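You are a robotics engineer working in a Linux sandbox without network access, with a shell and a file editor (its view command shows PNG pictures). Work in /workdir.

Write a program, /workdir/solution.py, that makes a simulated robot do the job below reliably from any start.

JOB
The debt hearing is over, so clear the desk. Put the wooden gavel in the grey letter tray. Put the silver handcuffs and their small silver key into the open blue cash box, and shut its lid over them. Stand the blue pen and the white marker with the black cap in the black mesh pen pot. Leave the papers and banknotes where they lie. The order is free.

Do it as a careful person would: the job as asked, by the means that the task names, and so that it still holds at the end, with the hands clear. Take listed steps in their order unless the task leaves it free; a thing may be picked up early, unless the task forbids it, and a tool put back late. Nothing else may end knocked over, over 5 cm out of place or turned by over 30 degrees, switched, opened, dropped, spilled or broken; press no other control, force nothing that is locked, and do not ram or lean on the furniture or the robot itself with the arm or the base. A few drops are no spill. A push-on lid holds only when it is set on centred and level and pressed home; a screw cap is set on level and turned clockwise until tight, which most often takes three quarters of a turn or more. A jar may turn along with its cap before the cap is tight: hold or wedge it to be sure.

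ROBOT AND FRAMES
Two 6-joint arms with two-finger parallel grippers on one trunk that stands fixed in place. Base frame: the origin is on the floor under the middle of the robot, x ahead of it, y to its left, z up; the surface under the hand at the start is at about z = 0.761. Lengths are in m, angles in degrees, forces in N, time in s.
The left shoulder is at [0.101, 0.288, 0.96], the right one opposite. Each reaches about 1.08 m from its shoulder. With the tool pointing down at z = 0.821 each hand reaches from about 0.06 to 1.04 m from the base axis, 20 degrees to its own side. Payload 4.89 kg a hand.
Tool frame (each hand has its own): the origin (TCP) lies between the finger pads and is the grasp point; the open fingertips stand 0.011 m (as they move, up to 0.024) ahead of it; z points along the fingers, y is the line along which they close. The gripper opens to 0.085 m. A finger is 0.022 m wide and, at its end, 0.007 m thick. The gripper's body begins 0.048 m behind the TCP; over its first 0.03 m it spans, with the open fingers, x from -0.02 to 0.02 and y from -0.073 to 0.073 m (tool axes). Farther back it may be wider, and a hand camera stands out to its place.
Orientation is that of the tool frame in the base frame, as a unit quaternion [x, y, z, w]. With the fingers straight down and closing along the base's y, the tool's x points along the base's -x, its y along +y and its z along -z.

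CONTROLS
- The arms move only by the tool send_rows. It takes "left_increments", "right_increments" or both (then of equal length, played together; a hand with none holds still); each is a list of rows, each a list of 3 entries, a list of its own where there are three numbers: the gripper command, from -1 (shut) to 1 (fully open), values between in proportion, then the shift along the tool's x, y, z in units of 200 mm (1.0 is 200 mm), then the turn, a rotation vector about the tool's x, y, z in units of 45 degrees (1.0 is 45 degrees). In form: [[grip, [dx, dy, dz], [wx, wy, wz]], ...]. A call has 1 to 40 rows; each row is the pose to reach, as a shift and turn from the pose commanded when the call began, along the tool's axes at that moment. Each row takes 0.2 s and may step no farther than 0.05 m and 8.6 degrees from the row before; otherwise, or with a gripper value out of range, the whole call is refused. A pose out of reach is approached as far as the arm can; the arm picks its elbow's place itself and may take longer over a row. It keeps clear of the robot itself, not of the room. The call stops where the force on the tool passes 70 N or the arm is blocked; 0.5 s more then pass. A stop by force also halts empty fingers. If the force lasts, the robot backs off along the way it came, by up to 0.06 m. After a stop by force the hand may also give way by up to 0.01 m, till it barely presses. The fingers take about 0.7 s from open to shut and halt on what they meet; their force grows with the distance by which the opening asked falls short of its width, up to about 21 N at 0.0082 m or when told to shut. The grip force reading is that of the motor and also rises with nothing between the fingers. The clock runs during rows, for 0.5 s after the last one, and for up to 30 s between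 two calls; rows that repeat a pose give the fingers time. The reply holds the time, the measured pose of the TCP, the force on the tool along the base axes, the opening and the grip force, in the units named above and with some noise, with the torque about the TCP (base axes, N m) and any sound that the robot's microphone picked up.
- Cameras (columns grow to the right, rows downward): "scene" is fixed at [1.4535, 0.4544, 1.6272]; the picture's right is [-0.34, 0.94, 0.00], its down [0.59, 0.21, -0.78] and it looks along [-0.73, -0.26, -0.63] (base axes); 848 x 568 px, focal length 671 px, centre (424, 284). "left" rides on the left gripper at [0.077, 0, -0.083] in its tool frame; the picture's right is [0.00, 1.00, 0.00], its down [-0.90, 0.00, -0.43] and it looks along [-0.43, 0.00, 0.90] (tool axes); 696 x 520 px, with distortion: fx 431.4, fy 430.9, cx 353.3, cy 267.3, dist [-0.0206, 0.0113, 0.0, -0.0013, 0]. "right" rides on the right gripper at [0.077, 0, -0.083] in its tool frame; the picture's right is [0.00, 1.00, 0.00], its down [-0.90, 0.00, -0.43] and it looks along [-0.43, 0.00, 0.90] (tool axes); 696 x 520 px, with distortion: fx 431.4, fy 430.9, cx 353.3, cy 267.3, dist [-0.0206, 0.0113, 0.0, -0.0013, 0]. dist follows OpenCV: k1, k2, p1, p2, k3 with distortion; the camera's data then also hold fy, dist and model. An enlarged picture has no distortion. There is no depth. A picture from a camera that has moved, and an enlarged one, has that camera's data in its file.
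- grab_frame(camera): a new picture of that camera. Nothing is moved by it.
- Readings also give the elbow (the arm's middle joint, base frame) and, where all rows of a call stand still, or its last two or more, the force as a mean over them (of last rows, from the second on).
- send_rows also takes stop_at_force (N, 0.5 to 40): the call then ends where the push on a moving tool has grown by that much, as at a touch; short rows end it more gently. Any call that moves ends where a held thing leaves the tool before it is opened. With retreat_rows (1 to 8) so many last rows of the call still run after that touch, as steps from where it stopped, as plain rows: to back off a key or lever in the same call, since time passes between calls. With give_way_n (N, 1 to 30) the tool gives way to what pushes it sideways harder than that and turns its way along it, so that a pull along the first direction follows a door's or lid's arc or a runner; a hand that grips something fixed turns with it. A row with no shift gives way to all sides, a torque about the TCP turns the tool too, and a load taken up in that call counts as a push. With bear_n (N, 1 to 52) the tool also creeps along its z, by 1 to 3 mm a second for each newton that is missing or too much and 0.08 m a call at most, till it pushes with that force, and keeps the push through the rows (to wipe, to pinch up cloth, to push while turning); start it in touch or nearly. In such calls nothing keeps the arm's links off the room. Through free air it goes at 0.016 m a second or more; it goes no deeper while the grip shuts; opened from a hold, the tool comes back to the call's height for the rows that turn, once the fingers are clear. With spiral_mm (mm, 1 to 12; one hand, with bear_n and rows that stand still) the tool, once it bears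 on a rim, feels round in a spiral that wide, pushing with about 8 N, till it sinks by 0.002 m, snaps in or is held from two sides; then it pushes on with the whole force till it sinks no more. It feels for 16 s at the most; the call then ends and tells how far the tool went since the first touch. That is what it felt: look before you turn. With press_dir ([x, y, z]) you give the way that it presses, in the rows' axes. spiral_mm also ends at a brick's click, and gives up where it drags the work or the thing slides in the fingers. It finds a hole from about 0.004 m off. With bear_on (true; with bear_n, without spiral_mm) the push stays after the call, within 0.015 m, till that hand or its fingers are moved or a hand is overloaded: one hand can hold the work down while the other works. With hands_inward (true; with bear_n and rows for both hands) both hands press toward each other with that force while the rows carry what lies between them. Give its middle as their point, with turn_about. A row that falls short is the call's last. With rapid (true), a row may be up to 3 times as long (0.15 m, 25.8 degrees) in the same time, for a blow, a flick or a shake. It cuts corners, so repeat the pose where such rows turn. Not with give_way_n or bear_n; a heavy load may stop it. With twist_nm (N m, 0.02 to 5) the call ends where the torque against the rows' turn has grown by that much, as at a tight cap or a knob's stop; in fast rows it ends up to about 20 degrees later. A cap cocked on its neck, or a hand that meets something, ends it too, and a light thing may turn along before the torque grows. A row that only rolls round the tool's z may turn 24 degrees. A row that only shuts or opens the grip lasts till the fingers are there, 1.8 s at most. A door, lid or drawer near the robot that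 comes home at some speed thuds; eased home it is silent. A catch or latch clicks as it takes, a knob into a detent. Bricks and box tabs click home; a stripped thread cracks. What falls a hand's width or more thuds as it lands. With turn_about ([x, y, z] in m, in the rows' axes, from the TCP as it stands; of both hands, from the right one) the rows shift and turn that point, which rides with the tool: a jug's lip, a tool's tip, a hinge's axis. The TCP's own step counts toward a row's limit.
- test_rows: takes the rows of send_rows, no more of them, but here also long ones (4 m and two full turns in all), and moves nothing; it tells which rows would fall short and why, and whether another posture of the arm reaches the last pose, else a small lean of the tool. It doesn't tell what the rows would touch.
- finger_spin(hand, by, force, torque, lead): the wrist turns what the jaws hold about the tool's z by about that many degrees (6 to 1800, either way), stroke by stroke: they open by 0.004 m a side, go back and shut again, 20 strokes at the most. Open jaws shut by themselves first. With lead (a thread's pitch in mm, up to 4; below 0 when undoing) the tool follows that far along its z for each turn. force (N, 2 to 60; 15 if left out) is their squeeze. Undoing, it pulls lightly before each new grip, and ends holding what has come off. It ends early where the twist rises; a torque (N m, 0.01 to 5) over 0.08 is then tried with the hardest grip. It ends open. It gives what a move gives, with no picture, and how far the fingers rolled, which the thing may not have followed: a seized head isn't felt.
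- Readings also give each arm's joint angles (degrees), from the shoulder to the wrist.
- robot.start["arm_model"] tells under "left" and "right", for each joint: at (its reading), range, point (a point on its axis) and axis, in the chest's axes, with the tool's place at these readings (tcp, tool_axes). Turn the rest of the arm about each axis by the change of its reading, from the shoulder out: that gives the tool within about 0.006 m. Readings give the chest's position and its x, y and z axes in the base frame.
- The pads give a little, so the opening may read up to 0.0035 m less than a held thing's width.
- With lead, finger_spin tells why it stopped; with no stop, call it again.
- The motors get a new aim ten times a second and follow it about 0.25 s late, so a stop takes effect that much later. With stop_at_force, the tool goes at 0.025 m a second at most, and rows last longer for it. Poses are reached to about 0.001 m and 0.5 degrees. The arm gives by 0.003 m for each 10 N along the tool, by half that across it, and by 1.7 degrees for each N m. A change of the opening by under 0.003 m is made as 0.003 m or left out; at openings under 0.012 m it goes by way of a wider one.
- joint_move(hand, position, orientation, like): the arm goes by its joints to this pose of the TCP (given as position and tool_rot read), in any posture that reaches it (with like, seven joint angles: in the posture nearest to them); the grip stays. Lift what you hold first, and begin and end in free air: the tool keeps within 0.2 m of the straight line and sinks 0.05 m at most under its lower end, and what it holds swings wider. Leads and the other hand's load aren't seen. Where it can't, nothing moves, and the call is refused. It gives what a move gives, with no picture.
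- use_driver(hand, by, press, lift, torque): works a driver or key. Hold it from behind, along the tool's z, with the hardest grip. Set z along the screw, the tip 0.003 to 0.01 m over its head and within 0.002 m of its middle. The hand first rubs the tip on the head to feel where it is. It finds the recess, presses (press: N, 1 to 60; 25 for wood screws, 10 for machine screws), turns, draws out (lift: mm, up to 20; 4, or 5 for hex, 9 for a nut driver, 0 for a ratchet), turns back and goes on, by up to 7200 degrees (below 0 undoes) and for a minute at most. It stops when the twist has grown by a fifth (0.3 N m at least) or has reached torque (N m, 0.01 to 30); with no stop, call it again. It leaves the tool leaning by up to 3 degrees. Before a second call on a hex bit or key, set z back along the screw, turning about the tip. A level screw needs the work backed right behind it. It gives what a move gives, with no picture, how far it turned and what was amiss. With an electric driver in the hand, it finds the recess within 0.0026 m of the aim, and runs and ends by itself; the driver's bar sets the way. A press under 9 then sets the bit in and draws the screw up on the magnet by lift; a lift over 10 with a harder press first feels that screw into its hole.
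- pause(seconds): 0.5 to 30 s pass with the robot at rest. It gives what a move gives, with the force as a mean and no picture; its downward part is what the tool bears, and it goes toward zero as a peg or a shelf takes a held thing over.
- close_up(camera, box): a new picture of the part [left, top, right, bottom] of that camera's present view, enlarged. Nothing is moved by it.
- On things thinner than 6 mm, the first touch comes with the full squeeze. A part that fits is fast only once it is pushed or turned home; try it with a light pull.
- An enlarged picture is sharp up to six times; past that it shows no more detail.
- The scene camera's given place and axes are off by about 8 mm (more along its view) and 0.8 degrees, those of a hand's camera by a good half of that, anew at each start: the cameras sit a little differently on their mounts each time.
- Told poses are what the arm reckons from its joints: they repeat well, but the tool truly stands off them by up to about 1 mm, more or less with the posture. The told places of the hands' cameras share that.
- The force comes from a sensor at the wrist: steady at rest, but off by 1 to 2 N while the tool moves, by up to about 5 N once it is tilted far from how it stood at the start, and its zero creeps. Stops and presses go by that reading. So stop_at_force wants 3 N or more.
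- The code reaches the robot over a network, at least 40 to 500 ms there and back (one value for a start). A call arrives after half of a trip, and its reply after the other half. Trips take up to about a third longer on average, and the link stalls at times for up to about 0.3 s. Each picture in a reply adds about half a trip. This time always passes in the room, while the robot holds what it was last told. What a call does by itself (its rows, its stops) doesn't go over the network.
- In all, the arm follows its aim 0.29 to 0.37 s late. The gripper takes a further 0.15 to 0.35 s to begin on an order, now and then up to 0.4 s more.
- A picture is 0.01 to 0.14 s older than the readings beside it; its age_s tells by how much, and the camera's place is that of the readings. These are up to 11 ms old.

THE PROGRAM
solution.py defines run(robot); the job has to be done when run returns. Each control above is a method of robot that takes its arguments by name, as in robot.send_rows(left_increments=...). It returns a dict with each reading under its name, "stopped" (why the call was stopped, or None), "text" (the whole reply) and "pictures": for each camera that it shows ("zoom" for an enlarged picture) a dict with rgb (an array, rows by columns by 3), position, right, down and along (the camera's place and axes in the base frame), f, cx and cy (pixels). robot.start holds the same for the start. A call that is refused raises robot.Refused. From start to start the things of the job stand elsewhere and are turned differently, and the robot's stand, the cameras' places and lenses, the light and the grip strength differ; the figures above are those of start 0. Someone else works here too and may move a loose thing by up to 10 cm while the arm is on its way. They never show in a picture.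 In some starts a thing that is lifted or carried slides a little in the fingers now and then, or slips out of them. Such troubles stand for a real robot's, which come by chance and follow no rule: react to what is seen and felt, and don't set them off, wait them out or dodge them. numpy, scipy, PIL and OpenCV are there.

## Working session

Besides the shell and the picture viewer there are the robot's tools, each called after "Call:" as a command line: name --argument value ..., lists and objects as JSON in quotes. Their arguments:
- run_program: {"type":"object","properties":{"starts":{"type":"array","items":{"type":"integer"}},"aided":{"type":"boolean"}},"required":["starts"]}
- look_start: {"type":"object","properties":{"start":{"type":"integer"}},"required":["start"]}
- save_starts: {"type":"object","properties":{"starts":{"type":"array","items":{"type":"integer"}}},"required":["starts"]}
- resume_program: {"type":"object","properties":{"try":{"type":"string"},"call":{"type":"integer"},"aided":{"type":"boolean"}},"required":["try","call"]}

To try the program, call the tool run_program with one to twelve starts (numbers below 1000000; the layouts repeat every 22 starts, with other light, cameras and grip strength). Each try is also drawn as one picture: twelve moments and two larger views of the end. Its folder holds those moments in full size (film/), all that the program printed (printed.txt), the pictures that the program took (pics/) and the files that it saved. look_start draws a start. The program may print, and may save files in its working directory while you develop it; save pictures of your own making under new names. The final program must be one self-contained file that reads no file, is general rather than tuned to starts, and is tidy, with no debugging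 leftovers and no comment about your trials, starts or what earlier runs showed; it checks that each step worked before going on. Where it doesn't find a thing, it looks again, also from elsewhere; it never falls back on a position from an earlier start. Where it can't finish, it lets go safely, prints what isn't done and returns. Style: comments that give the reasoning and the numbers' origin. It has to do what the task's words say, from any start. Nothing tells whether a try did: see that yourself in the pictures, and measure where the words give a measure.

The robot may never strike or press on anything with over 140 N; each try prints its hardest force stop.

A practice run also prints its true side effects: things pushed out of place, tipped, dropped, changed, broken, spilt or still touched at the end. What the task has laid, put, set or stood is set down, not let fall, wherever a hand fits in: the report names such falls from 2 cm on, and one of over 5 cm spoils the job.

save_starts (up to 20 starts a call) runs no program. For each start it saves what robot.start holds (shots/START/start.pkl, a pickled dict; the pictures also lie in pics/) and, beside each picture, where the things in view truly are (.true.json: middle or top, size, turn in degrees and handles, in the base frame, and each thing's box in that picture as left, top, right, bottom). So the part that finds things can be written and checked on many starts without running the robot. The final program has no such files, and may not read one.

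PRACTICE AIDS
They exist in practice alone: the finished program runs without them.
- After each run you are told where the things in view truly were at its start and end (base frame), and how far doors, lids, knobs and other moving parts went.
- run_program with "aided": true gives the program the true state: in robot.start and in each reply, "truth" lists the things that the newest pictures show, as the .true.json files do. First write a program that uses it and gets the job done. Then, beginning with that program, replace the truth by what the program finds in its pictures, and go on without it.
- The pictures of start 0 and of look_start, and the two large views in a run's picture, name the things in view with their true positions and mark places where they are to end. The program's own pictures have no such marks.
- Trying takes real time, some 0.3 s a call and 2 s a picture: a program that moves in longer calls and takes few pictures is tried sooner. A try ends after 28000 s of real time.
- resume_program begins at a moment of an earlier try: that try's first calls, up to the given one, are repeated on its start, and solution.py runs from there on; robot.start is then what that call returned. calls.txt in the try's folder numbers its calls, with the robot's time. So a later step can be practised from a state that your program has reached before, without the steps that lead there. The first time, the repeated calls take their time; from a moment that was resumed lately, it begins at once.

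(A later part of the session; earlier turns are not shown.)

```bash
cd /workdir/dev; cat p3b_job.py
```

```text
# ---------------------------------------------------------------------------
# Moving one hand at a time
# ---------------------------------------------------------------------------

def cheapest(options, complaint):
    """The option, a tuple that begins with its cost, that costs least."""
    best = min(options, key=lambda option: option[0], default=[np.inf])
    if not np.isfinite(best[0]):
        raise Setback(complaint)
    return best


def best_few(poses, costs):
    return [poses[i] for i in np.argsort(costs)[:12] if np.isfinite(costs[i])]


class Mover:
    TOUCH = 4.0  # N; just above the force sensor's wander in motion

    def __init__(self, robot):
        self.robot, self.arms = robot, Arms(robot)
        self.room = Room(0.761)  # the desk's height as told, until it is measured
        self.hand = "left"
        self.load = None  # balls round what the hand holds, in the tool frame

    @property
    def tool(self):
        return self.arms.pose(self.hand)

    @property
    def opening(self):
        return self.arms.opening(self.hand)

    def switch_to(self, hand):
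        self.hand = hand
        self.room.set_idle_arm(OTHER[hand], self.arms.pose(OTHER[hand]))

    def park(self, hand, parking=None):
        parking = self.room.parking(hand) if parking is None else parking
        self.switch_to(hand)
        if apart(self.tool, parking)[0] > 0.02:
            self.go(parking)

    def use(self, hand, parking=None):
        """Work with this hand from now on, with the other one out of the way."""
        self.park(OTHER[hand], parking)
        self.switch_to(hand)

    def each_hand(self, hands=SIDE):
        """For planning: each hand in turn, as if the other one were parked."""
        for hand in hands:
            self.room.set_idle_arm(OTHER[hand], self.room.parking(OTHER[hand]))
            yield hand
        self.switch_to(self.hand)

    def strain(self, hand, poses, opening, load=None, skip=()):
        """For each pose a cost that grows near obstacles and joint limits; inf if impossible."""
        gaps = self.room.clearance(hand, poses, opening, load, skip)
        _, _, elbow, _, bend, roll = np.abs(posture(hand, poses)[0].T)
        cost = (3 * ramp(gaps, 0.035, 0) ** 2 + ramp(elbow, 40, 14) + ramp(elbow, 140, 156)
                + ramp(bend, 35, 62) + 0.5 * ramp(roll, 130, 171))
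        return np.where(gaps > 0.002, cost, np.inf)

    def effort(self, poses):
        """A small cost for each pose that grows with how far the joints have to turn."""
        return np.abs(posture(self.hand, poses)[0] - posture(self.hand, self.tool)[0]).max(1) / 200

    def move(self, *legs, speed=0.05, **options):
        stopped = self.arms.follow(self.hand, legs, speed, **options)
        if stopped:
            raise Setback(stopped)

    def ways_to(self, poses, skip, spare):
        """Clear ways to any of the poses. An empty hand may, failing those, go round by its parking place."""
        def between(start, ends):
            for end in ends:
                yield from self.room.routes(self.hand, start, end, self.opening, self.load, skip, spare)

        yield from between(self.tool, poses)
        parking = self.room.parking(self.hand)
        out = next(between(self.tool, [parking]), None) if self.load is None else None
        if out:
            yield from (out + back for back in between(parking, poses))

    def go(self, *poses, skip=(), spare=()):
        """Travel to the first of the poses to which there is a clear way, and give that pose."""
        legs = next((legs for legs in self.ways_to(poses, skip, spare)
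                     if self.arms.reaches(self.hand, np.concatenate(legs))), None)
        if legs is None:
            raise NoWay("there is no clear way for the arm")
        self.move(*legs, speed=Arms.FAST if self.load is None else 0.14)
        way, angle = apart(self.tool, legs[-1][-1])
        if way > 0.008 or angle > 4:
            raise Setback("the hand fell short of its goal")
        return legs[-1][-1]

    def feel(self, path, force=TOUCH, speed=0.024):
        """Move gently along the path; tells whether the tool touched something."""
        stopped = self.arms.follow(self.hand, [path], speed, stop_at_force=force)
        if stopped and "force" not in stopped:
            raise Setback(stopped)
        return bool(stopped)

    def rise(self, height):
        self.move([raised(self.hand, self.tool, self.tool[2, 3] + height)])

    def open_to(self, opening):
        if opening != self.arms.asked[self.hand]:
            self.arms.grip(self.hand, opening)


# ---------------------------------------------------------------------------
# Looking
# ---------------------------------------------------------------------------

def camera_at(point, distance, way, lean, spin):
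    """The tool pose from which the camera looks at a point, slanting by `lean` toward `way`."""
    return (shift(*point) @ turn(Z, way) @ turn(Y, -lean) @ turn(Z, spin) @ shift(z=distance)
            @ DOWN @ turn(Z, 90) @ inverse(CAMERA))


class Observer(Mover):
    # Views that together cover one arm's half of the desk: x, y, distance, way, lean, spin.
    SURVEY = [(0.40, 0.50, 0.52, 0, 0, 30), (0.42, 0.15, 0.52, -30, 0, 0), (0.55, -0.12, 0.5, -40, 20, 30),
              (0.88, 0.03, 0.44, -25, 22, 120), (0.78, 0.45, 0.48, 0, 10, 90)]
    HINT = 0.7  # a match that scores this much is worth a closer look

    def __init__(self, robot):
        super().__init__(robot)
        self.mounts = {camera: np.eye(4) for camera in (*SIDE, "scene")}
        self.overview = []
        self.looks = collections.defaultdict(list)  # for each thing, the views aimed at it so far
        self.dead_ends = collections.defaultdict(list)  # for each thing, where it was sought in vain
        self.matches = {}  # where each thing is; the handcuffs have a match for each cuff
        self.laid = set()  # the things that were held until they rested in their containers
        self.scene_matches = {}  # where the scene camera, with its own errors, last saw each container
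        self.unsure = set()  # the containers whose places a hand's camera has yet to confirm

    def place(self, name):
        return self.matches[name][0].pose

    def middle(self, name):
        return np.mean([match.pose[:3, 3] for match in self.matches[name]], 0)

    def note(self, name, *matches):
        self.matches[name] = matches
        self.room.blocks.update(blocks_of(name, matches[0].pose))

    def container_at(self, point):
        for name, half in (("cash box", BOX_HALF), ("letter tray", TRAY_HALF)):
            if name in self.matches and (np.abs(carry(inverse(self.place(name)), point))[:2] < half).all():
                return name
        return None

    def level(self, name, point):
        """The height of what the thing would lie on at this point."""
        return self.room.desk + (FLOOR if name in HOMES and self.container_at(point) else 0)

    def snap(self, camera):
        picture = self.robot.grab_frame(camera=camera)["pictures"][camera]
        return View(camera, picture, self.mounts, self.opening)

    def survey(self):
        """Views of the whole desk. Each survey takes them from slightly other places."""
        views, offset = [], 0.04 * np.sin(np.array([1, 2]) * len(self.overview))
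        for hand, side in SIDE.items():
            self.use(hand)
            self.open_to(0)  # shut fingers hide least
            for x, y, distance, way, lean, spin in self.SURVEY:
                point = (x + offset[0], side * (y + offset[1]), self.room.desk)
                with contextlib.suppress(Setback):
                    self.go(camera_at(point, distance, side * way, lean, side * spin))
                    views.append(self.snap(hand))
        self.overview += views
        return views

    def get_bearings(self):
        """Calibrate the cameras, measure the desk's height and get a first place for each thing."""
        start = {camera: View(camera, picture, self.mounts, FULL_OPENING)
                 for camera, picture in self.robot.start["pictures"].items()}
        views = [start[hand] for hand in SIDE] + self.survey()
        self.room.desk = calibrate(views, self.mounts, self.room.desk)
        for name in SHAPES:
            for match in find(name, views, self.room.desk)[:1]:
                self.note(name, match)
        for name in CONTAINERS:
            if name not in self.matches or self.matches[name][0].score < 1:
                self.locate(name)
            for match in find(name, [start["scene"]], self.room.desk, self.middle(name), 0.05)[:1]:
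                self.scene_matches[name] = match
        return True

    def look(self, name, point, distance):
        """One more view of a point, from a side that the last ones did not have, so that
        the arm's shadow and the glare fall elsewhere. The point is put 10 degrees above the
        picture's middle, well clear of the fingers."""
        ways = {hand: np.linalg.norm((point - shoulder(hand))[:2]) for hand in SIDE}
        self.use(self.hand if 0.35 < ways[self.hand] < 0.75 else min(ways, key=ways.get))
        aim = CAMERA @ turn(X, -10) @ inverse(CAMERA)
        poses = np.array([camera_at(point, distance * far, way, lean, spin - way) @ aim
                          for far in (1, 1.3, 1.7) for lean in (0, 18, 34)
                          for way in range(0, 360 if lean else 1, 45) for spin in range(0, 360, 30)])
        cameras = poses @ CAMERA
        eyes = cameras[:, :3, 3]
        sight_lines = np.dstack([np.linspace(point, eyes, 30, axis=1)[:, 2:], np.zeros((len(eyes), 28))])
        cost = (self.strain(self.hand, poses, self.opening) + self.effort(poses)
                + 9 * (self.room.clearance(self.hand, poses, self.opening) < 0.04)
                + 9 * (self.room.headroom(poses, 0) < 0)
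                + 4 * ramp(self.room.gap(sight_lines, (name, *PENS)), 0.02, 0)
                + np.linalg.norm(eyes - point - distance * Z, axis=1) / distance)
        for view in self.looks[name][-3:]:
            cost += 2 * ramp(np.linalg.norm(eyes - view.pose[:3, 3], axis=1), 0.5 * distance, 0)
            cost += 0.6 * ramp(cameras[:, :3, 0] @ view.pose[:3, 0], 0.5, 1)
        with contextlib.suppress(NoWay):  # then the view from here has to do
            self.go(*best_few(poses, cost))
        self.open_to(0)
        self.looks[name].append(self.snap(self.hand))

    def sight(self, name, point):
        """Look closely round a point until views from different sides agree on the thing."""
        distance = SHAPES[name][0].view_distance
        point = np.r_[point[:2], self.room.desk]
        self.look(name, point, distance)
        for count in (2, 3, 4):
            self.look(name, point, distance)
            matches = find(name, self.looks[name][-count:], self.level(name, point), point)
            if not matches or matches[0].score < 0.9:
                continue
            matches = with_other_cuff(matches) if name == "handcuffs" else matches[:1]
            aimed_at, point = point, np.mean([match.pose[:3, 3] for match in matches], 0)
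            if matches[0].score >= 1 and np.linalg.norm(point - aimed_at) < distance / 5:
                self.note(name, *matches)
                return True
        return False

    def hints(self, name, matches):
        """The three most promising spots. One that was followed up in vain before moves down the list."""
        def promise(match):
            return match.score - 0.2 * sum(apart(match.pose, pose)[0] < 0.04 for pose in self.dead_ends[name])

        first = len(self.dead_ends[name])
        for match in sorted(matches, key=promise, reverse=True):
            followed = self.dead_ends[name][first:]
            if (promise(match) > self.HINT and len(followed) < 3
                    and all(apart(match.pose, pose)[0] > 0.06 for pose in followed)):
                yield match.pose[:3, 3]
                self.dead_ends[name].append(match.pose)

    def leads(self, name):
        """Where to look for a thing: where it last was, round there, and then anywhere."""
        desk = self.room.desk
        if name in self.matches:
            last = np.r_[self.middle(name)[:2], desk]
            yield last
            for _ in range(2):
                self.look(name, last, 0.44)
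            yield from self.hints(name, find(name, self.looks[name][-2:], desk, last, 0.32))
        views = self.survey()
        yield from self.hints(name, find(name, views, desk))
        # Glare or something tall may spoil most views of a thing that one view shows plainly.
        yield from self.hints(name, [match for view in views for match in find(name, [view], desk)])

    def locate(self, name):
        if not any(self.sight(name, point) for point in self.leads(name)):
            raise Setback(f"no sign of the {name} on the desk")

    def lies_as_laid(self, name):
        """It is known just where the thing was set down, so even a faint match there confirms
        it, as in a container's shade. Of the handcuffs either cuff will do."""
        point = self.middle(name)
        for _ in range(4):
            self.look(name, point, 1.2 * SHAPES[name][0].view_distance)
            matches = find(name, self.looks[name][-1:], self.level(name, point), point,
                           0.09 if name == "handcuffs" else 0.015)
            if any(match.score > 0.8 and self.container_at(match.pose[:3, 3]) for match in matches):
                return True
        return False

    def stands_in_pot(self, name):
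        """A pen in the pot may happen to point at the camera, so there are several looks."""
        for _ in range(3):
            self.look("pen pot", self.middle("pen pot"), SHAPES["pen pot"][0].view_distance)
            match = find_standing(name, self.looks["pen pot"][-3:], self.place("pen pot"))
            if match.score >= 1:
                self.note(name, match)
                return True
        return False

    def is_home(self, name):
        """Look for a thing, wherever it is, and tell whether it is in its container."""
        if name in PENS:
            self.locate("pen pot")
            nearby = name in self.matches and np.linalg.norm(self.middle(name) - self.middle("pen pot")) < 0.2
            if nearby and self.stands_in_pot(name):
                return True
        elif name in self.laid and self.lies_as_laid(name):
            return True
        try:
            self.locate(name)
        except Setback:  # it is nowhere else, so it is enough that it was felt to rest in its container
            if name in self.laid or name in PENS and self.stands_in_pot(name):
                return True
            raise
        if name == "handcuffs" and name not in self.laid and len(self.matches[name]) < 2:
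            return False  # after a slip, the cuff that does not show may hang outside the wall
        ends = [carry(match.pose, HANDLING[name][match.form].load[end, :3])
                for match in self.matches[name] for end in (0, -1)]
< truncated lines 310-417 >
...tool, shift(z=HOVER) @ hold.tool], grip.opening, skip=(name,))
                cost = doubt + grip.cost + np.max(strain + self.mistrust(hold.tool))
                if cost < best:
                    cost += self.best_lift(hold)[0] + min(self.best_berth(hold)[0], self.HAND_OVER)
                    best = min(best, cost)
                    yield cost, hold

    # Taking -----------------------------------------------------------------

    def check_held(self, hold):
        if self.opening < 0.001 or abs(self.opening - hold.grip.width) > 0.007:
            raise Setback(f"the fingers stand {self.opening:.4f} m apart, so they do not hold it properly")

    def take(self, hold):
        name, grip = hold.name, hold.grip
        first_try = not np.any(self.mistrust(hold.tool))
        self.mishaps.append(hold.tool)  # until it has worked
        self.use(hold.hand)
        self.open_to(grip.opening)
        self.go(shift(z=HOVER) @ hold.tool, skip=(name,))
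        # The hand's own shadow can hide the thing, so a second try at the same spot goes by feel.
        if self.moved_containers() or first_try and score_at(name, hold.match, [self.snap(self.hand)]) < 0.55:
            raise Setback("things are no longer where they were seen")
        self.move([shift(z=HOVER - 0.01) @ hold.tool])
        if name == "gavel":
            if self.feel([hold.tool]):
                raise Setback("the fingers met something beside the handle")
        else:
            if not self.feel([shift(z=0.005) @ hold.tool]):
                self.feel([shift(z=-0.02) @ hold.tool], speed=0.008)
            elif first_try:
                raise Setback("the fingers did not come down on the desk beside it")
            # The fingertips advance as they shut; the key is too thin for any more room under them.
            self.rise(tip_reach(grip.width) - tip_reach(grip.opening) + (0 if name == "key" else 0.0005))
        if grip.width > 0.012:  # met at speed, a light thing squirts out from under the pads
            self.open_to(grip.width + 0.002)
            self.open_to(grip.width - 0.0011)
        self.open_to(0)
        self.check_held(hold)
        self.load = moved_balls(inverse(grip.pose)[None], hold.handling.load)[0]
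        self.room.blocks.pop(name, None)
        self.laid.discard(name)
        self.move([within_reach(self.hand, pose) for pose in self.best_lift(hold)[1]])
        self.check_held(hold)
        self.mishaps.pop()

    def pulls(self, name):
        """Short slides along the desk that end where the thing can be taken, each with a cost.
        A pen only goes lengthwise; sideways it would roll out from under the fingers."""
        match = self.matches[name][0]
        balls = HANDLING[name][match.form].load * (1, 1, 0, 1) + (0, 0, 0.01, 0)
        for way in FLIPS if name in PENS else range(0, 360, 30):
            ahead = (match.pose @ turn(Z, way))[:3, 0]
            for length in (0.03, 0.06, 0.1, 0.15):
                pulls = np.array([shift(*(ahead * part)) for part in np.linspace(0, length, 8)])
                gaps = self.room.gap(moved_balls(pulls @ match.pose, balls), (name,))
                end = match._replace(pose=pulls[-1] @ match.pose)
                if gaps.min() < min(gaps[0], 0.004) - 0.004 or end.pose[0, 3] < DESK_LOW[0] + 0.04:
                    break
                cost = min((cost for cost, _ in self.holds(name, [end])), default=np.inf)
                if np.isfinite(cost):
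                    yield cost / 2 + 10 * length, pulls

    def draw_clear(self, name):
        """Slide a thing that lies too near a wall for the open hand out under the shut fingertips.
        They come down by feel, so they may use up the few mm by which their balls are oversize."""
        match = self.matches[name][0]
        awkwardness, tools = map(np.array, zip(*presses(name, match.form)))
        tools, options = match.pose @ tools, []
        for cost, pulls in list(self.pulls(name)):
            paths = np.concatenate([[shift(z=HOVER)], pulls])[:, None] @ tools
            for hand in self.each_hand():
                gaps = self.room.clearance(hand, paths, 0, skip=(name,)).reshape(len(paths), -1).min(0)
                costs = cost + awkwardness + 3 * ramp(gaps, 0.012, -0.005) + self.mistrust(tools)
                costs[gaps < -0.005] = np.inf
                options.append((costs.min(), hand, tools[costs.argmin()], pulls[-1]))
        _, hand, tool, pull = cheapest(options, "neither hand can get at it")
        self.mishaps.append(tool)
        self.use(hand)
        self.open_to(0)
        self.go(shift(z=HOVER) @ tool, skip=(name,))
        if self.feel([shift(z=-0.006) @ tool], speed=0.012) and self.tool[2, 3] < tool[2, 3] + 0.025:
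            self.move([pull @ self.tool], speed=0.02, bear_n=self.TOUCH, press_dir=(-self.tool[2, :3]).tolist())
            self.note(name, match._replace(pose=pull @ match.pose))
        self.rise(HOVER)

    # Setting down -----------------------------------------------------------

    def set_down(self, hold, way):
        """Lower the thing along its way, from the first pose on, until it rests; then let go."""
        poses = way @ hold.in_hand
        self.check_held(hold)
        force, guarded = self.TOUCH - 1, poses[1:-1]  # the pot is easily tipped
        if hold.name == "handcuffs":  # they take their own 2.4 N off the hand as they land
            self.move(poses[1:-2], speed=0.08)  # so far the hand stays above the rim
            force, guarded = self.TOUCH + 2, poses[-2:-1]
        if not self.feel([*guarded, shift(z=0.008) @ poses[-1]], force):
            self.feel([shift(z=-0.015) @ poses[-1]], self.TOUCH - 1, speed=0.008)
        if self.tool[2, 3] - poses[-1, 2, 3] > 0.018:  # let go from there, it would fall
            self.mishaps.append(poses[-1])
            self.rise(max(poses[0, 2, 3] - self.tool[2, 3], 0.02))
            raise Setback("it met something on the way down")
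        self.open_to(self.opening + 0.014)
        self.load = None
        self.note(hold.name, hold.match._replace(pose=way[-1]))
        back = self.tool @ shift(z=-0.025)
        self.move([back, within_reach(self.hand, shift(z=0.045) @ back)])

    def put(self, hold):
        """Bring the held thing into its container; tells whether that could be done."""
        spare = {"lid", *CONTAINERS} - {HOMES[hold.name]} | {"cash box"}
        for _ in range(3):
            cost, way = self.best_berth(hold)
            if not np.isfinite(cost):
                return False
            try:
                self.go(way[0] @ hold.in_hand, spare=spare)
                if HOMES[hold.name] in self.moved_containers():
                    return False
                self.set_down(hold, way)
                self.laid.add(hold.name)
                return True
            except Setback:
                if self.load is None or self.opening < 0.001:
                    raise
                self.mishaps.append(way[-1] @ hold.in_hand)
        return False

    def lay_aside(self, hold):
        """Set the held thing down on bare wood, if possible where the other hand can go on with it."""
        spots = np.array([shift(x, y, self.room.desk) @ turn(Z, yaw) for x in np.arange(0.35, 0.86, 0.04)
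                          for y in np.arange(-0.24, 0.25, 0.04) for yaw in range(0, 360, 30)])
        ways = spots[:, None] @ np.array(hold.handling.laying)
        footprints = np.hstack([moved_balls(ways[:, end], hold.handling.load) for end in (0, -1)])
        footprints[..., 2] = self.room.desk
        costs = (self.way_costs(hold, ways[:, [0, -1]]) + 10 * self.untidiness(footprints[..., :2]).max(1)
                 + 9 * ramp(self.room.gap(footprints), 0.07, 0.02))
        options = []
        for i in np.argsort(costs)[:200:5]:
            onward = self.holds(hold.name, [hold.match._replace(pose=ways[i, -1])], [OTHER[self.hand]])
            options.append((costs[i] + min((cost for cost, _ in onward), default=2 * self.HAND_OVER), ways[i]))
        way = cheapest(options, "there is no bare spot to lay it on")[1]
        self.go(way[0] @ hold.in_hand)
        self.set_down(hold, way)

    def clear_away(self, name):
        """Tells whether the thing is in its container; if it is not, brings it a step nearer."""
        if self.is_home(name):
            return True
        holds = list(self.holds(name, self.matches[name]))
        if not holds:
            self.draw_clear(name)
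            return False
        hold = cheapest(holds, "neither hand can take it")[1]
        try:
            self.take(hold)
            if not self.put(hold):
                self.lay_aside(hold)
        finally:
            if self.load is not None:  # the search for a thing that slipped out begins under the hand
                self.matches[name] = [hold.match._replace(pose=shift(*self.tool[:2, 3], self.room.desk))]
        return False

    # The lid ----------------------------------------------------------------

    def best_swing(self):
        """The hand to shut the lid with, its path, and where the other one waits. An arm's shoulder
        can be in the lid's way, so each pose is checked against the lid as it then stands."""
        box = self.place("cash box")
        stages = self.room.blocks["lid"] = [lid_block(box, angle) for angle in LID_ANGLES]
        parking = {hand: self.room.parking(hand) for hand in SIDE}
        paths, options = np.array([lid_path(box, grip) for grip in LID_GRIPS]), []
        # A steep finger wedges the box backward, and one far from the middle turns it.
        awkwardness = [5 * abs(grip.along) + (55 - grip.tilt) / 15 + abs(grip.slant) / 40 + 2 * (grip.first > 0)
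                       for grip in LID_GRIPS]
        for hand in SIDE:
            self.room.set_idle_arm(OTHER[hand], parking[OTHER[hand]])
            strains = []
            for stage, poses in zip(stages[::-1], paths.swapaxes(0, 1)[::-1]):
                self.room.blocks["lid"] = [stage]  # the last one is the lid as it stands
                strains.append(self.strain(hand, poses, LID_GAP, skip=("cash box", "lid")))
            strains.append(self.strain(hand, paths[:, 0] @ shift(z=-0.05), LID_GAP, skip=("lid",)))
            costs = np.max(strains, 0) + awkwardness + self.mistrust(paths[:, 0])
            options.append((costs.min(), hand, paths[costs.argmin()], parking[OTHER[hand]]))
        self.switch_to(self.hand)
        return cheapest(options, "neither hand can follow it")[1:]

    def swing_lid(self):
        hand, path, parking = self.best_swing()
        self.mishaps.append(path[0])
        self.use(hand, parking)
        self.open_to(LID_GAP)
        self.go(path[0] @ shift(z=-0.05))
        if self.moved_containers() or self.feel(path[:1]):
            raise Setback("its edge is not where it was seen")
        self.move(path[1:], speed=0.06)
        # As the finger is drawn out, the lid slides down it and comes home gently.
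        self.move([shift(*(-0.03 * self.place("cash box")[:3, 1])) @ path[-1]], speed=0.015)
        self.rise(0.07)

    def shut_lid(self):
        """Swing the lid down if it stands open, then feel whether it lies at its shut height."""
        clicks = self.arms.clicks
        if self.sight("cash box", self.middle("cash box")):
            self.swing_lid()
        box = self.place("cash box")
        self.scene_matches.pop("cash box", None)
        clicked, shut = self.arms.clicks > clicks, block(box, *BOX_HALF, BOX_TOP)
        self.room.blocks["lid"] = [shut] if clicked else [shut, lid_block(box, LID_OPEN)]
        # Just behind the catch, and clear of the carrying handle.
        poses = np.array([box @ shift(0, -0.062, BOX_TOP) @ turn(Z, yaw) @ pinch(0, pitch, flip, 0)
                          for yaw in range(0, 360, 30) for pitch in (0, 20) for flip in FLIPS])
        costs = {hand: self.strain(hand, shift(z=0.03) @ poses, 0) + lean_of(poses) / 40 + 3 * (hand != self.hand)
                 for hand in self.each_hand()}
        self.use(min(costs, key=lambda hand: costs[hand].min()))
        self.open_to(0)
        top = shift(z=-0.03) @ self.go(*best_few(shift(z=0.03) @ poses, costs[self.hand] + self.effort(poses)))
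        if not self.feel([shift(z=-0.01) @ top], speed=0.012) or self.tool[2, 3] - top[2, 3] > 0.012:
            raise Setback("it does not lie on the rim")
        # A catch takes up to 40 N; one that has clicked already is only tried lightly.
        self.feel([shift(z=-0.02) @ top], 10 if clicked else 40, speed=0.006)
        height = self.tool[2, 3] - top[2, 3]
        self.rise(0.05)
        if height > 0.003:
            raise Setback(f"it stays {height:.3f} m open")
        self.room.blocks["lid"] = [shut]
        return True

    # Keeping at it ----------------------------------------------------------

    def let_go(self):
        """Free the hand after a setback. What it still holds is first lowered until it rests."""
        if self.load is not None and self.opening > 0.001:
            with contextlib.suppress(Setback):
                self.feel([shift(z=self.room.desk - self.tool[2, 3]) @ self.tool], self.TOUCH + 2)
        self.load = None
        if self.arms.asked[self.hand] == 0 and self.opening > 0.001:
            self.open_to(self.opening + 0.014)
        if self.tool[2, 3] < self.room.desk + 0.25:
            self.rise(0.06)

    def persist(self, subject, step, *arguments):
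        """Repeat a step until it tells that it is done."""
        for _ in range(self.ATTEMPTS):
            try:
                self.confirm_containers()
                if step(*arguments):
                    return True
            except (Setback, self.robot.Refused) as setback:
                print(f"{subject}: {setback}")
                with contextlib.suppress(Setback, self.robot.Refused):
                    self.let_go()
        return False

    def work(self):
        """Gives what is left undone. The gavel goes first, which makes room round the handcuffs,
        and the pens last, because in the pot they stand in the arms' way."""
        if not self.persist("survey", self.get_bearings):
            return ["nothing was moved, because the desk could not be made out"]
        undone = {}
        for name in ("gavel", "key", "handcuffs", "lid", "marker", "pen"):
            if name != "lid":
                if not self.persist(name, self.clear_away, name):
                    undone[name] = f"the {name} could not be seen in the {HOMES[name]}"
            elif "key" in undone or "handcuffs" in undone or not self.persist(name, self.shut_lid):
                undone[name] = "the cash box is not shut"
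        for hand in (self.hand, OTHER[self.hand]):
            with contextlib.suppress(Setback):
                self.park(hand)
        return list(undone.values())


def run(robot):
    undone = Job(robot).work()
    print("Not done: " + "; ".join(undone) if undone else "The desk is cleared.")
```

```bash
cd /workdir/dev; sed -n 305,420p p3b_job.py
```

```text
            raise
        if name == "handcuffs" and name not in self.laid and len(self.matches[name]) < 2:
            return False  # after a slip, the cuff that does not show may hang outside the wall
        ends = [carry(match.pose, HANDLING[name][match.form].load[end, :3])
                for match in self.matches[name] for end in (0, -1)]
        return all(self.container_at(point) == HOMES[name] for point in ends)

    def moved_containers(self):
        """A busy hand's camera is half blind, so the scene camera tells whether someone may have
        shifted a container; one that the arm merely hides is not seen anywhere else. Until that
        is settled, the arms keep clear of both places."""
        views = [self.snap("scene")]
        for name, before in self.scene_matches.items():
            for match in find(name, views, self.room.desk, before.pose[:3, 3], 0.11)[:1]:
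                if match.score > max(1.1, score_at(name, before, views) + 0.3):
                    self.scene_matches[name] = match
                    self.unsure.add(name)
                    moved = shift(*(match.pose - before.pose)[:3, 3]) @ self.place(name)
                    for part, blocks in blocks_of(name, moved).items():
                        self.room.blocks[part] += blocks
        return self.unsure

    def confirm_containers(self):
        while self.unsure:
            self.locate(self.unsure.pop())

    def untidiness(self, points):
        """0 where the surveys saw nothing but bare wood within 4 cm, up to 1 elsewhere."""
        grid = Grid(DESK_LOW, DESK_HIGH, BARE_DESK.step)
        maps = BARE_DESK.evidence(self.overview, grid, self.room.desk)
        untidy = blur(np.abs(maps["edge", 0]) + 0.3 * (1 - maps["wood", 0]), 2)
        untidy = cv2.dilate(untidy, np.ones((21, 21), np.uint8))
        cells = (points - grid.low) / grid.step
        return ndimage.map_coordinates(untidy, [cells[..., 1], cells[..., 0]], order=1, cval=1)


# ---------------------------------------------------------------------------
# The job
# ---------------------------------------------------------------------------

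class Hold:
    """One way to take a thing as it lies."""

    def __init__(self, name, hand, match, grip):
        self.name, self.hand, self.match, self.grip = name, hand, match, grip
        self.handling = HANDLING[name][match.form]
        self.tool = match.pose @ grip.pose
        # A pen may go in either end first; its frame is turned so that +x is the foot.
        self.in_hand = turn(Z, 180) @ grip.pose if name in PENS and grip.pose[0, 3] > 0 else grip.pose


class Job(Observer):
    ATTEMPTS = 14  # each slip takes one, and so does the last look at the thing in its place
    HAND_OVER = 14.0  # the cost of passing a thing to the other hand; any direct way costs less

    def __init__(self, robot):
        super().__init__(robot)
        self.mishaps = []  # tool poses at which taking or setting down failed

    def mistrust(self, poses):
        """For each pose a cost that steers the next attempt away from those that failed."""
        poses = np.reshape(poses, (-1, 4, 4))
        return sum((np.linalg.norm(poses[:, :3, 3] - mishap[:3, 3], axis=1) < 0.025)
                   * (0.5 + (np.abs(poses - mishap).max((1, 2)) < 0.1)) for mishap in self.mishaps)

    # Planning ---------------------------------------------------------------

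    def way_costs(self, hold, ways):
        """How hard each way of setting down is; `ways` holds the thing's poses along each.
        A pen that already stands in the pot gives way, so it may be brushed if need be."""
        poses = ways.reshape(-1, 4, 4)
        balls = np.hstack([moved_balls(poses, hold.handling.load),
                           moved_balls(poses @ hold.in_hand, hand_balls(hold.grip.opening))])
        strain = self.strain(hold.hand, poses @ hold.in_hand, hold.grip.opening, skip=(hold.name, *PENS))
        brushing = ramp(self.room.gap(balls, (hold.name, HOMES[hold.name])), 0.012, -0.008)
        costs = (strain + 3 * brushing).reshape(len(ways), -1)
        return (costs.max(1) + costs.mean(1) + self.mistrust(ways[:, -1] @ hold.in_hand)
                + 3 * np.linalg.norm((ways[:, 0] - hold.match.pose)[:, :2, 3], axis=1))

    def best_berth(self, hold):
        """The cost and the thing's poses of the easiest way into its container."""
        berths = hold.handling.berths
        ways = self.place(HOMES[hold.name]) @ np.array([berth.way for berth in berths])
        costs = self.way_costs(hold, ways) + [berth.cost for berth in berths]
        return costs.min(), ways[costs.argmin()]

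    def best_lift(self, hold):
        """The cost and the tool poses of lifting a thing off the desk. To follow the chain's
        arc at the end of its reach, the hand may lean outward about the held cuff's eye."""
        if hold.name != "handcuffs":
            return 0, [shift(z=HOVER) @ hold.tool]
        eye = eye_of(hold.match)
        points = eye + np.outer(np.linspace(CHAIN, 0.165, 5), Z)
        for other in self.matches[hold.name]:
            if other is not hold.match:
                points = carry(other.pose, chain_arc(CUFFS[other.form]))
        axis, options = np.cross(eye - shoulder(hold.hand), Z), []
        for lean in (0, 12, 24, 36):
            path = [shift(*point) @ turn(axis, min(lean, 18 + 9 * step)) @ shift(*-eye) @ hold.tool
                    for step, point in enumerate([*points, points[-1] + 0.03 * Z])]
            strain = np.minimum(self.strain(hold.hand, path, 0), 6)
            options.append((strain.mean() + lean / 60, [shift(z=0.012) @ hold.tool, *path]))
        return min(options, key=lambda option: option[0])

    def holds(self, name, matches, hands=SIDE):
        """The holds worth weighing, each with a cost that counts both ends of the trip.
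        Of two cuffs, the upper one and the one that shows more clearly is preferred."""
        best, top = np.inf, max(match.pose[2, 3] for match in matches)
        for hand, match in ((hand, match) for hand in self.each_hand(hands) for match in matches):
            doubt = 3 * ramp(match.score, 1.1, 0.85) + 3 * ramp(top - match.pose[2, 3], 0.003, 0.01)
            for grip in HANDLING[name][match.form].grips:
                hold = Hold(name, hand, match, grip)
                strain = self.strain(hand, [hold.tool, shift(z=HOVER) @ hold.tool], grip.opening, skip=(name,))
                cost = doubt + grip.cost + np.max(strain + self.mistrust(hold.tool))
                if cost < best:
                    cost += self.best_lift(hold)[0] + min(self.best_berth(hold)[0], self.HAND_OVER)
```

```bash
cd /workdir/dev; cat p2b_find.py
```

```text
# ---------------------------------------------------------------------------
# Finding things
#
# Shadows here are pitch black and steel looks dark or bright with the angle, so
# no single picture can be trusted. Each thing is a set of marks at known heights
# ("an edge runs here", "this spot is blue"). The views are laid onto the plane of
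# each height and averaged; only what truly is at that height lines up.
# ---------------------------------------------------------------------------

def ramp(values, zero, one):
    return np.clip((values - zero) / (one - zero), 0, 1)


def warmth(rgb):
    """Red against blue: wood 0.25 to 0.55, paper and glare 0.15, steel 0, blue paint below -0.2."""
    return (rgb[..., 0] - rgb[..., 2]) / (rgb[..., 0] + rgb[..., 2] + 16)


def lightness(rgb):
    """Brightness as a share of the brightest spot within 20 cells, so also of use in shade."""
    blue = blur(rgb[..., 2], 0.7)
    return blue / (cv2.dilate(blur(blue, 1.5), np.ones((41, 41), np.uint8)) + 4)


def edge_cue(rgb):
    """Edges as complex numbers: strength up to 1 and twice the angle across the edge, so that
    dark on bright equals bright on dark. Half strength is 5 % a cell, above the wood's grain."""
    light = blur(np.log(rgb + 25), 0.6)
    along_x, along_y = (cv2.Sobel(light, cv2.CV_32F, *order, scale=1 / 8) for order in ((1, 0), (0, 1)))
    mean = np.full((1, 3), 1 / 3)
    xx, yy, xy = (blur(cv2.transform(product, mean), 0.6)
                  for product in (along_x ** 2, along_y ** 2, along_x * along_y))
    return (xx - yy + 2j * xy) / (xx + yy + 0.05 ** 2)


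def wire_cue(rgb):
    """Thin bright steel: it has less colour than the wood or paint round it. In glare, or on
    another ground with little colour, only its brightness sets it off."""
    ground = cv2.medianBlur(rgb.astype(np.uint8), 17).astype(np.float32)
    tint = warmth(ground)
    paler = ramp((tint - warmth(blur(rgb, 0.6))) * tint / (tint ** 2 + 0.01), 0.05, 0.4)
    contrast = np.abs(np.log((rgb + 20) / (ground + 20)))
    unlike = ramp(blur(np.maximum(contrast[..., 0], contrast[..., 2]), 0.6), 0.03, 0.14)
    return paler + (unlike - paler) * (0.2 + 0.8 * ramp(np.abs(tint), 0.3, 0.17))


CUES = {
    "edge": edge_cue,
    "wire": wire_cue,
    "blue": lambda rgb: ramp(warmth(rgb), -0.06, -0.2),
    "wood": lambda rgb: ramp(warmth(rgb), 0.1, 0.24),
    "grey": lambda rgb: (ramp(np.abs(warmth(rgb)), 0.2, 0.1) * ramp(rgb[..., 1], 8, 25)
                         * ramp(rgb[..., 1], 215, 165)),
    "white": lambda rgb: ramp(np.abs(warmth(rgb) - 0.05), 0.19, 0.09) * ramp(lightness(rgb), 0.55, 0.8),
    "black": lambda rgb: ramp(warmth(rgb), 0.26, 0.16) * ramp(lightness(rgb), 0.65, 0.45),
    "dark": lambda rgb: ramp(rgb[..., 1], 75, 30),
    "brass": lambda rgb: (ramp((rgb[..., 1] - rgb[..., 2]) / (rgb[..., 0] + 16), 0.36, 0.48)
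                          * ramp(rgb[..., 0] - rgb[..., 1], 3, 12)),
}


def trace(corners, spacing):
    """Evenly spaced points on a line through the corners, and the line's direction at each."""
    corners = np.asarray(corners, float) @ (1, 1j)
    marks = np.r_[0, np.cumsum(np.abs(np.diff(corners)))]
    count = max(1, round(marks[-1] / spacing))
    places = (np.arange(count) + 0.5) / count * marks[-1]
    return np.interp(places, marks, corners), np.angle(np.diff(corners))[np.searchsorted(marks, places) - 1]


def arc(x, y, radius, start=0, end=360):
    angles = np.radians(np.linspace(start, end, 73))
    return np.c_[x + radius * np.cos(angles), y + radius * np.sin(angles)]


def oblong(x, y):
    return [(-x, y), (-x, -y), (x, -y), (x, y), (-x, y)]


def mirrored(line):
    return [line, np.multiply(line, (1, -1))]


class Shape:
    """How a thing looks from above. A part is (cue, height, weight, lines); the positive
    weights add up to 1, the score of a perfect match. `step` is the cell of the first search
    and `least` the score from which a match counts."""

    def __init__(self, step, least, parts):
        self.step, self.least, self.marks = step, least, []
        for cue, height, weight, lines in parts:
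            points, angles = map(np.concatenate, zip(*(trace(line, 3 * step) for line in lines)))
            weights = np.full(len(points), weight / len(points), complex)
            self.marks.append((cue, height, points, weights * (-np.exp(2j * angles) if cue == "edge" else 1)))
        self.radius = max(np.abs(points).max() for _, _, points, _ in self.marks)
        # From this far a hand's camera has the whole thing in view, with the fingers well above it.
        self.view_distance = 0.18 + max(self.radius, *(1.2 * part[1] for part in parts))

    def turned(self, yaw):
        spin = np.exp(1j * np.radians(yaw))
        for cue, height, points, weights in self.marks:
            yield cue, height, points * spin, np.conj(weights * spin ** 2 if cue == "edge" else weights)

    def evidence(self, views, grid, level):
        """The views' mean for each cue and height, and under "seen" where any view reached.
        Near views count for more, and black shadow for next to nothing."""
        maps = {}
        for height in {mark[1] for mark in self.marks}:
            cues = {cue for cue, at, _, _ in self.marks if at == height}
            total, sums = np.zeros(grid.shape, np.float32), dict.fromkeys(cues, 0)
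            for view in views:
                rgb, size = view.flatten(grid, level + height)
                if np.isfinite(size).any():
                    lit = cv2.dilate(cv2.max(rgb[..., 0], rgb[..., 2]), np.ones((9, 9), np.uint8))
                    weight = (0.001 / size) ** 2 * (0.02 + ramp(lit, 10, 50))
                    total += weight
                    for cue in cues:
                        sums[cue] = sums[cue] + weight * CUES[cue](rgb)
            maps.update({(cue, height): sums[cue] / (total + 0.02) for cue in cues})
            maps["seen", height] = total / (total + 0.02)
        return maps

    def candidates(self, views, level, low, high, count):
        """The best few rough places (x, y, yaw), from trying every cell and turn."""
        pad = int(self.radius / self.step) + 2
        grid = Grid(np.subtract(low, pad * self.step), np.add(high, pad * self.step), self.step)
        planes = {key: (np.float32(image.real), np.float32(image.imag))
                  for key, image in self.evidence(views, grid, level).items()}
        rows, columns = np.subtract(grid.shape, 2 * pad)
        yaws = np.linspace(0, 360, 2 * int(1.1 * self.radius / self.step), endpoint=False)
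        best, best_yaw = np.full((rows, columns), -1, np.float32), np.zeros((rows, columns))
        for yaw in yaws:
            score = np.zeros((rows, columns), np.float32)
            for cue, height, points, weights in self.turned(yaw):
                for point, weight in zip(np.round(points / self.step) + pad * (1 + 1j), weights):
                    u, v = int(point.real), int(point.imag)
                    for plane, factor in zip(planes[cue, height], (weight.real, -weight.imag)):
                        if factor:
                            cv2.scaleAdd(plane[v:v + rows, u:u + columns], factor, score, score)
            best_yaw[score > best] = yaw
            best = np.maximum(best, score)
        places = []
        for _ in range(count):
            _, top, _, (u, v) = cv2.minMaxLoc(best)
            if top > 0.05:
                places.append(np.r_[grid.place(u + pad, v + pad), best_yaw[v, u]])
            cv2.circle(best, (u, v), pad // 3, -1, cv2.FILLED)
        return places

    def refine(self, views, level, place):
        """Polish a rough place on cells half the size. Gives the pose and its score over `least`."""
        span = self.radius + 8 * self.step
        grid = Grid(np.subtract(place[:2], span), np.add(place[:2], span), 0.55 * self.step)
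        maps = self.evidence(views, grid, level)

        def tally(x, y, yaw, seen=False):
            total = 0.0
            for cue, height, points, weights in self.turned(yaw):
                cells = (points + complex(x - grid.low[0], y - grid.low[1])) / grid.step
                if seen:
                    cue, weights = "seen", np.abs(weights) if cue == "edge" else np.maximum(weights.real, 0)
                total += (ndimage.map_coordinates(maps[cue, height], [cells.imag, cells.real], order=1)
                          @ weights).real
            return total

        scale = np.array([1, 1, np.degrees(1 / self.radius)]) * self.step
        fit = optimize.minimize(lambda v: -tally(*(place + v * scale)), np.zeros(3), method="Nelder-Mead",
                                options={"initial_simplex": np.vstack([-np.ones(3) / 2, np.eye(3)]),
                                         "xatol": 0.05, "fatol": 1e-3})
        x, y, yaw = place + fit.x * scale
        # What is hidden is not held against a match, as long as most of it is in sight.
        return shift(x, y, level) @ turn(Z, yaw), -fit.fun / max(tally(x, y, yaw, seen=True), 0.7) / self.least


# All sizes were measured in calibrated, flattened pictures, and the floors by touch.
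# A thing's frame lies on the desk under its middle, with x along its length.
BOX_HALF, BOX_RIM, BOX_TOP = (0.125, 0.084), 0.053, 0.082
HINGE, LID_REACH, LID_THICKNESS, LID_OPEN = shift(0, 0.086, 0.054), 0.173, 0.028, 105.0
TRAY_HALF, TRAY_RIM = (0.165, 0.1175), 0.065
POT_RADIUS, POT_RIM = 0.04, 0.098
FLOOR = 0.004  # of all three containers
GAVEL_HEAD = -0.119  # x of the head's middle; the handle ends at 0.141
KEY_RING = 0.012  # x of the middle of the key's ring
CHAIN = 0.07  # from eye to eye, with 4 mm of slack

# colour: the cue that the barrel shows between the two x of `stretch`.
Pen = collections.namedtuple("Pen", "length radius colour stretch")
PENS = {"pen": Pen(0.142, 0.005, "blue", (-0.06, 0.022)), "marker": Pen(0.135, 0.009, "white", (-0.056, 0.018))}


class Cuff:
    """One of the two cuffs, lying on its face 1 or -1. The figures are mm about the middle of
    its ring, with the chain's eye on the x axis. `cheek` is the circle (x, y, radius) that
    the outer edge of the ring's thick, fixed half follows; the other half is the thin bow."""

    def __init__(self, face, eye, cheek, outer, inner):
        scale = np.array([1, face, 1]) / 1000
        self.face, self.eye, self.cheek = face, eye / 1000, cheek * scale
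        self.outlines = [outer * scale[:2], inner * scale[:2]]
        self.length = self.eye - self.outlines[0][:, 0].min()
        self.steel = [arc(*self.cheek[:2], self.cheek[2] - 0.0035, -160 * face, -30 * face),
                      np.add(oblong(0.004, 0.006), (self.eye - 0.017, 0.003 * face))]


CUFFS = [Cuff(face, *figures) for figures in (
    (49, (-2, -5, 29),
     [(40, -11), (25, -14), (20, -23), (13, -30), (5, -33), (-4, -34), (-13, -31), (-21, -26), (-26, -18),
      (-30, -9), (-30, 4), (-24, 16), (-17, 24), (-9, 28), (0, 31), (9, 30), (17, 27), (24, 19), (42, 16), (40, -11)],
     [(-23, 2), (-23, -9), (-20, -18), (-13, -23), (-6, -25), (3, -25), (11, -21), (18, -14), (22, -4),
      (21, 18), (14, 24), (5, 27), (-4, 25), (-12, 22), (-19, 15), (-23, 2)]),
    (59, (-5, 6, 34),
     [(51, -6), (31, -10), (20, -18), (8, -25), (-3, -28), (-14, -26), (-24, -21), (-31, -13), (-35, -3),
      (-34, 6), (-21, 17), (-10, 24), (0, 27), (11, 25), (28, 18), (52, 15), (51, -6)],
     [(-29, 3), (-28, -7), (-22, -15), (-12, -20), (-3, -22), (8, -19), (18, -13), (24, -5), (24, 13),
      (16, 17), (6, 19), (-5, 19), (-16, 14), (-29, 3)])) for face in (1, -1)]


def handle_height(x, upright):
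    """The gavel's handle slopes down from the head, which stands on a face or lies on its side."""
    return np.interp(x, (GAVEL_HEAD, 0.125), (0.0365 if upright else 0.023, 0.011))


def gavel_shape(upright):
    if upright:
        parts = [("edge", 0.066, 0.15, [arc(GAVEL_HEAD + 0.003, 0, 0.02)]),
                 ("brass", 0.033, 0.1, [arc(GAVEL_HEAD, 0, 0.021)])]
    else:
        parts = [("edge", 0.026, 0.15, [np.add(oblong(0.022, 0.033), (GAVEL_HEAD, 0))]),
                 ("brass", 0.04, 0.1, [[(GAVEL_HEAD - 0.015, 0), (GAVEL_HEAD + 0.015, 0)]])]
    outline = [(-0.095, 0.005), (-0.04, 0.005), (0.04, 0.008), (0.125, 0.011)]
    for start, end, edge, dark in zip(outline, outline[1:], (0.15, 0.2, 0.15), (0.05, 0.1, 0.1)):
        height = handle_height((start[0] + end[0]) / 2, upright)
        parts += [("edge", height, edge, mirrored([start, end])),
                  ("dark", height, dark, [[(start[0], 0), (end[0], 0)]])]
    parts.append(("dark", handle_height(0, upright), -0.15, mirrored([(-0.07, 0.015), (0.04, 0.017)])))
    return Shape(0.003, 0.69, parts)


# For each thing, one shape for each way that it can lie. Each least score is about
# midway between what the thing itself and what the desk's other things score.
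SHAPES = {
    "cash box": [Shape(0.005, 0.68, [
        ("edge", BOX_RIM, 0.35, [oblong(*BOX_HALF)]),
        ("blue", BOX_RIM, 0.3, [oblong(0.118, 0.077)]),
        ("blue", BOX_RIM, -0.2, [oblong(0.137, 0.096)[:4]]),
        # The open lid leans back behind the +y side.
        ("blue", 0.14, 0.1, [[(-0.115, 0.12), (0.115, 0.12)]]),
        ("blue", 0.216, 0.15, [[(-0.115, 0.142), (0.115, 0.142)]]),
        ("edge", 0.216, 0.1, [[(-0.115, 0.13), (0.115, 0.13)]])])],
    "letter tray": [Shape(0.005, 0.56, [
        ("edge", TRAY_RIM, 0.5, mirrored([(-0.164, 0.09), (-0.164, 0.117), (0.164, 0.117), (0.164, 0)])),
        ("edge", 0.02, 0.1, [[(-0.163, -0.08), (-0.163, 0.08)]]),  # the low front
        ("grey", 0.02, 0.4, [oblong(0.145, 0.095), oblong(0.08, 0.04)]),
        ("grey", 0.02, -0.3, [oblong(0.2, 0.15)])])],
    "pen pot": [Shape(0.0025, 0.53, [
        ("edge", POT_RIM - 0.001, 0.55, [arc(0, 0, 0.0392)]),
        ("edge", FLOOR, 0.3, [arc(0, 0, 0.039)]),
        ("grey", FLOOR, 0.15, [arc(0, 0, 0.027)])])],
    "gavel": [gavel_shape(upright) for upright in (True, False)],
    "key": [Shape(0.001, 0.68, [
        ("wire", 0.002, 0.6, [arc(KEY_RING, 0, 0.0072)]),
        ("wire", 0.002, 0.4, [[(-0.02, 0), (0.004, 0)]]),
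        ("wire", 0.002, -0.4, mirrored([(-0.015, 0.005), (0.002, 0.005)])),
        ("wire", 0.002, -0.15, [[(-0.03, 0), (-0.023, 0)]]),
        ("wire", 0.002, -0.25, [arc(KEY_RING, 0, 0.0025)]),
        ("wire", 0.002, -0.4, [arc(KEY_RING, 0, 0.012, -150, 150)])])],
    "handcuffs": [Shape(0.0015, 0.49, [
        ("edge", 0.006, 1, cuff.outlines),
        ("blue", 0.006, -0.2, cuff.steel),
        ("wood", 0.006, -0.2, cuff.steel)]) for cuff in CUFFS],
    "pen": [Shape(0.002, 0.66, [
        ("edge", 0.005, 0.4, mirrored([(-0.06, 0.005), (0.055, 0.005), (0.068, 0.002)])),
        ("blue", 0.005, 0.6, [[(-0.061, 0), (0.023, 0)]]),
        ("blue", 0.005, -0.3, [[(0.024, 0), (0.054, 0)], [(-0.074, 0), (-0.062, 0)]]),
        ("blue", 0.005, -0.5, mirrored([(-0.06, 0.011), (0.02, 0.011)])),
        ("wood", 0.005, -0.2, [[(0.025, 0), (0.06, 0)]])])],
    "marker": [Shape(0.0025, 0.66, [
        ("edge", 0.009, 0.25, mirrored([(-0.067, 0.008), (0.02, 0.008), (0.065, 0.009)])),
        ("edge", 0.015, 0.2, [[(x, y - 0.001), (x, y)] for x in (-0.058, 0.02) for y in (-0.003, 0.004)]),
        ("white", 0.012, 0.35, mirrored([(-0.056, 0.004), (0.017, 0.004)])),
        ("black", 0.012, 0.2, mirrored([(0.023, 0.004), (0.055, 0.004)])),
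        ("white", 0.009, -0.1, mirrored([(-0.056, 0.015), (0.015, 0.015)])),
        ("white", 0.012, -0.15, [[(-0.066, 0), (-0.06, 0)]])])],
}

BARE_DESK = Shape(0.004, 1, [("edge", 0, -1, [oblong(0.04, 0.04)]), ("wood", 0, 1, [oblong(0.04, 0.04)])])

# score: from 1 on, the match counts. form: which of the thing's shapes it is.
Match = collections.namedtuple("Match", "pose score form")


def find(name, views, level, near=None, within=0.14):
    """Matches for a thing, best first, on the whole desk or round a point. Those that would
    topple off the desk's near edge, or lie beyond both arms' reach, are something else."""
    low, high = (DESK_LOW, DESK_HIGH) if near is None else (near[:2] - within, near[:2] + within)
    rises = (0, 0.005, 0.01) if name == "handcuffs" and near is not None else (0,)  # one may lie on the other
    matches = [Match(*shape.refine(views, level + rise, place), form)
               for rise in rises for form, shape in enumerate(SHAPES[name])
               for place in shape.candidates(views, level + rise, low, high, 5)]
    extent = SHAPES[name][0].radius / 3
    matches = [match for match in matches if match.pose[0, 3] - extent > DESK_LOW[0]
               and any(np.linalg.norm(match.pose[:3, 3] - shoulder(hand)) - extent < 1.1 for hand in SIDE)]
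    return sorted(matches, key=lambda match: -match.score)


def score_at(name, match, views):
    """How well other views bear a match out."""
    x, y, level = match.pose[:3, 3]
    return SHAPES[name][match.form].refine(views, level, np.array([x, y, heading(match.pose[:, 0])]))[1]


def eye_of(match):
    return carry(match.pose, CUFFS[match.form].eye * X)


def with_other_cuff(matches):
    """The best match of a cuff and, if it shows, that of the other one at the chain's far end."""
    first = matches[0]
    others = [match for match in matches if match.form // 2 != first.form // 2 and match.score > 0.85
              and 0.012 < np.linalg.norm(eye_of(match) - eye_of(first)) < CHAIN + 0.02
              and apart(match.pose, first.pose)[0] > 0.02]
    return [first, *others[:1]]


def find_standing(name, views, pot):
    """A pen in the pot has its foot anywhere on the floor and leans anywhere on the rim. Of all
    such lines, take the one that best shows the pen's outline and its coloured stretch."""
    length, radius, colour, stretch = PENS[name]
    room = POT_RADIUS - 0.002 - radius
    least = 0.62  # between what this pen and what the mesh or the other pen score
    images = [{cue: CUES[cue](view.rgb.astype(np.float32)) * view.clear for cue in ("edge", "wood", colour)}
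              for view in views]
    along = np.linspace(-0.46, 0.46, 24) * length
    coloured = (stretch[0] < along) & (along < stretch[1])

    def ends(lines):
        """A line is the x and y of its foot, and then those of where it passes the rim."""
        feet, rims = (carry(pot, np.c_[points, np.full(len(lines), height)])
                      for points, height in ((lines[:, :2], FLOOR), (lines[:, 2:], POT_RIM)))
        return feet, unit(rims - feet)

    def tally(lines, end):
        feet, axes = ends(lines)
        points, total = feet[:, None] + (length / 2 + end * along)[:, None] * axes[:, None], 0
        for view, image in zip(views, images):
            slant = np.cross(axes[:, None], unit(points - view.pose[:3, 3]))
            aside = radius * unit(slant)
            across = unit(view.project(points + aside) - view.project(points)) @ (1, -1j)
            inside, beside, wood, edges = (
                np.array([view.sample(image[cue], points + side * offset * aside) for side in (-1, 1)])
                for cue, offset in ((colour, 0.45), (colour, 1.7), ("wood", 0.45), ("edge", 1)))
            edges, inside = (edges * across ** 2).real, inside.mean(0)
            marks = (edges.mean(0) + edges.min(0) - 0.6 * wood.mean(0)
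                     + np.where(coloured, 2 * (inside - beside.mean(0)), -inside))
            # Seen end on, a line is a mere spot and proves nothing.
            total += (marks * ramp(np.linalg.norm(slant, axis=2), 0.1, 0.5)).mean(1)
        beyond = np.maximum(np.linalg.norm(lines.reshape(-1, 2, 2), axis=2) - room - 0.003, 0).sum(1)
        return total / len(views) - 100 * beyond

    rings = ((0.15, 24), (0.45, 6), (0.75, 4), (1, 3))  # these space the feet about 8 mm apart
    feet = np.vstack([arc(0, 0, room * share)[:-1:stride] for share, stride in rings])
    lines = np.array([(*foot, *rim) for foot in feet for rim in arc(0, 0, room)[:-1]])
    fits = [optimize.minimize(lambda line: -tally(line[None], end)[0], line, method="Nelder-Mead",
                              options={"initial_simplex": line + 0.003 * np.eye(5, 4), "xatol": 3e-4, "fatol": 0.01})
            for end in (1, -1) for line in lines[np.argsort(-tally(lines, end))[:8]]]
    fit = min(fits, key=lambda fit: fit.fun)
    (foot,), (axis,) = ends(fit.x[None])
    attitude = turn(Z, heading(axis)) @ turn(Y, -np.degrees(np.arcsin(axis[2])))
    return Match(shift(*foot) @ attitude @ shift(length / 2, 0, -radius), -fit.fun / least, 0)
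```

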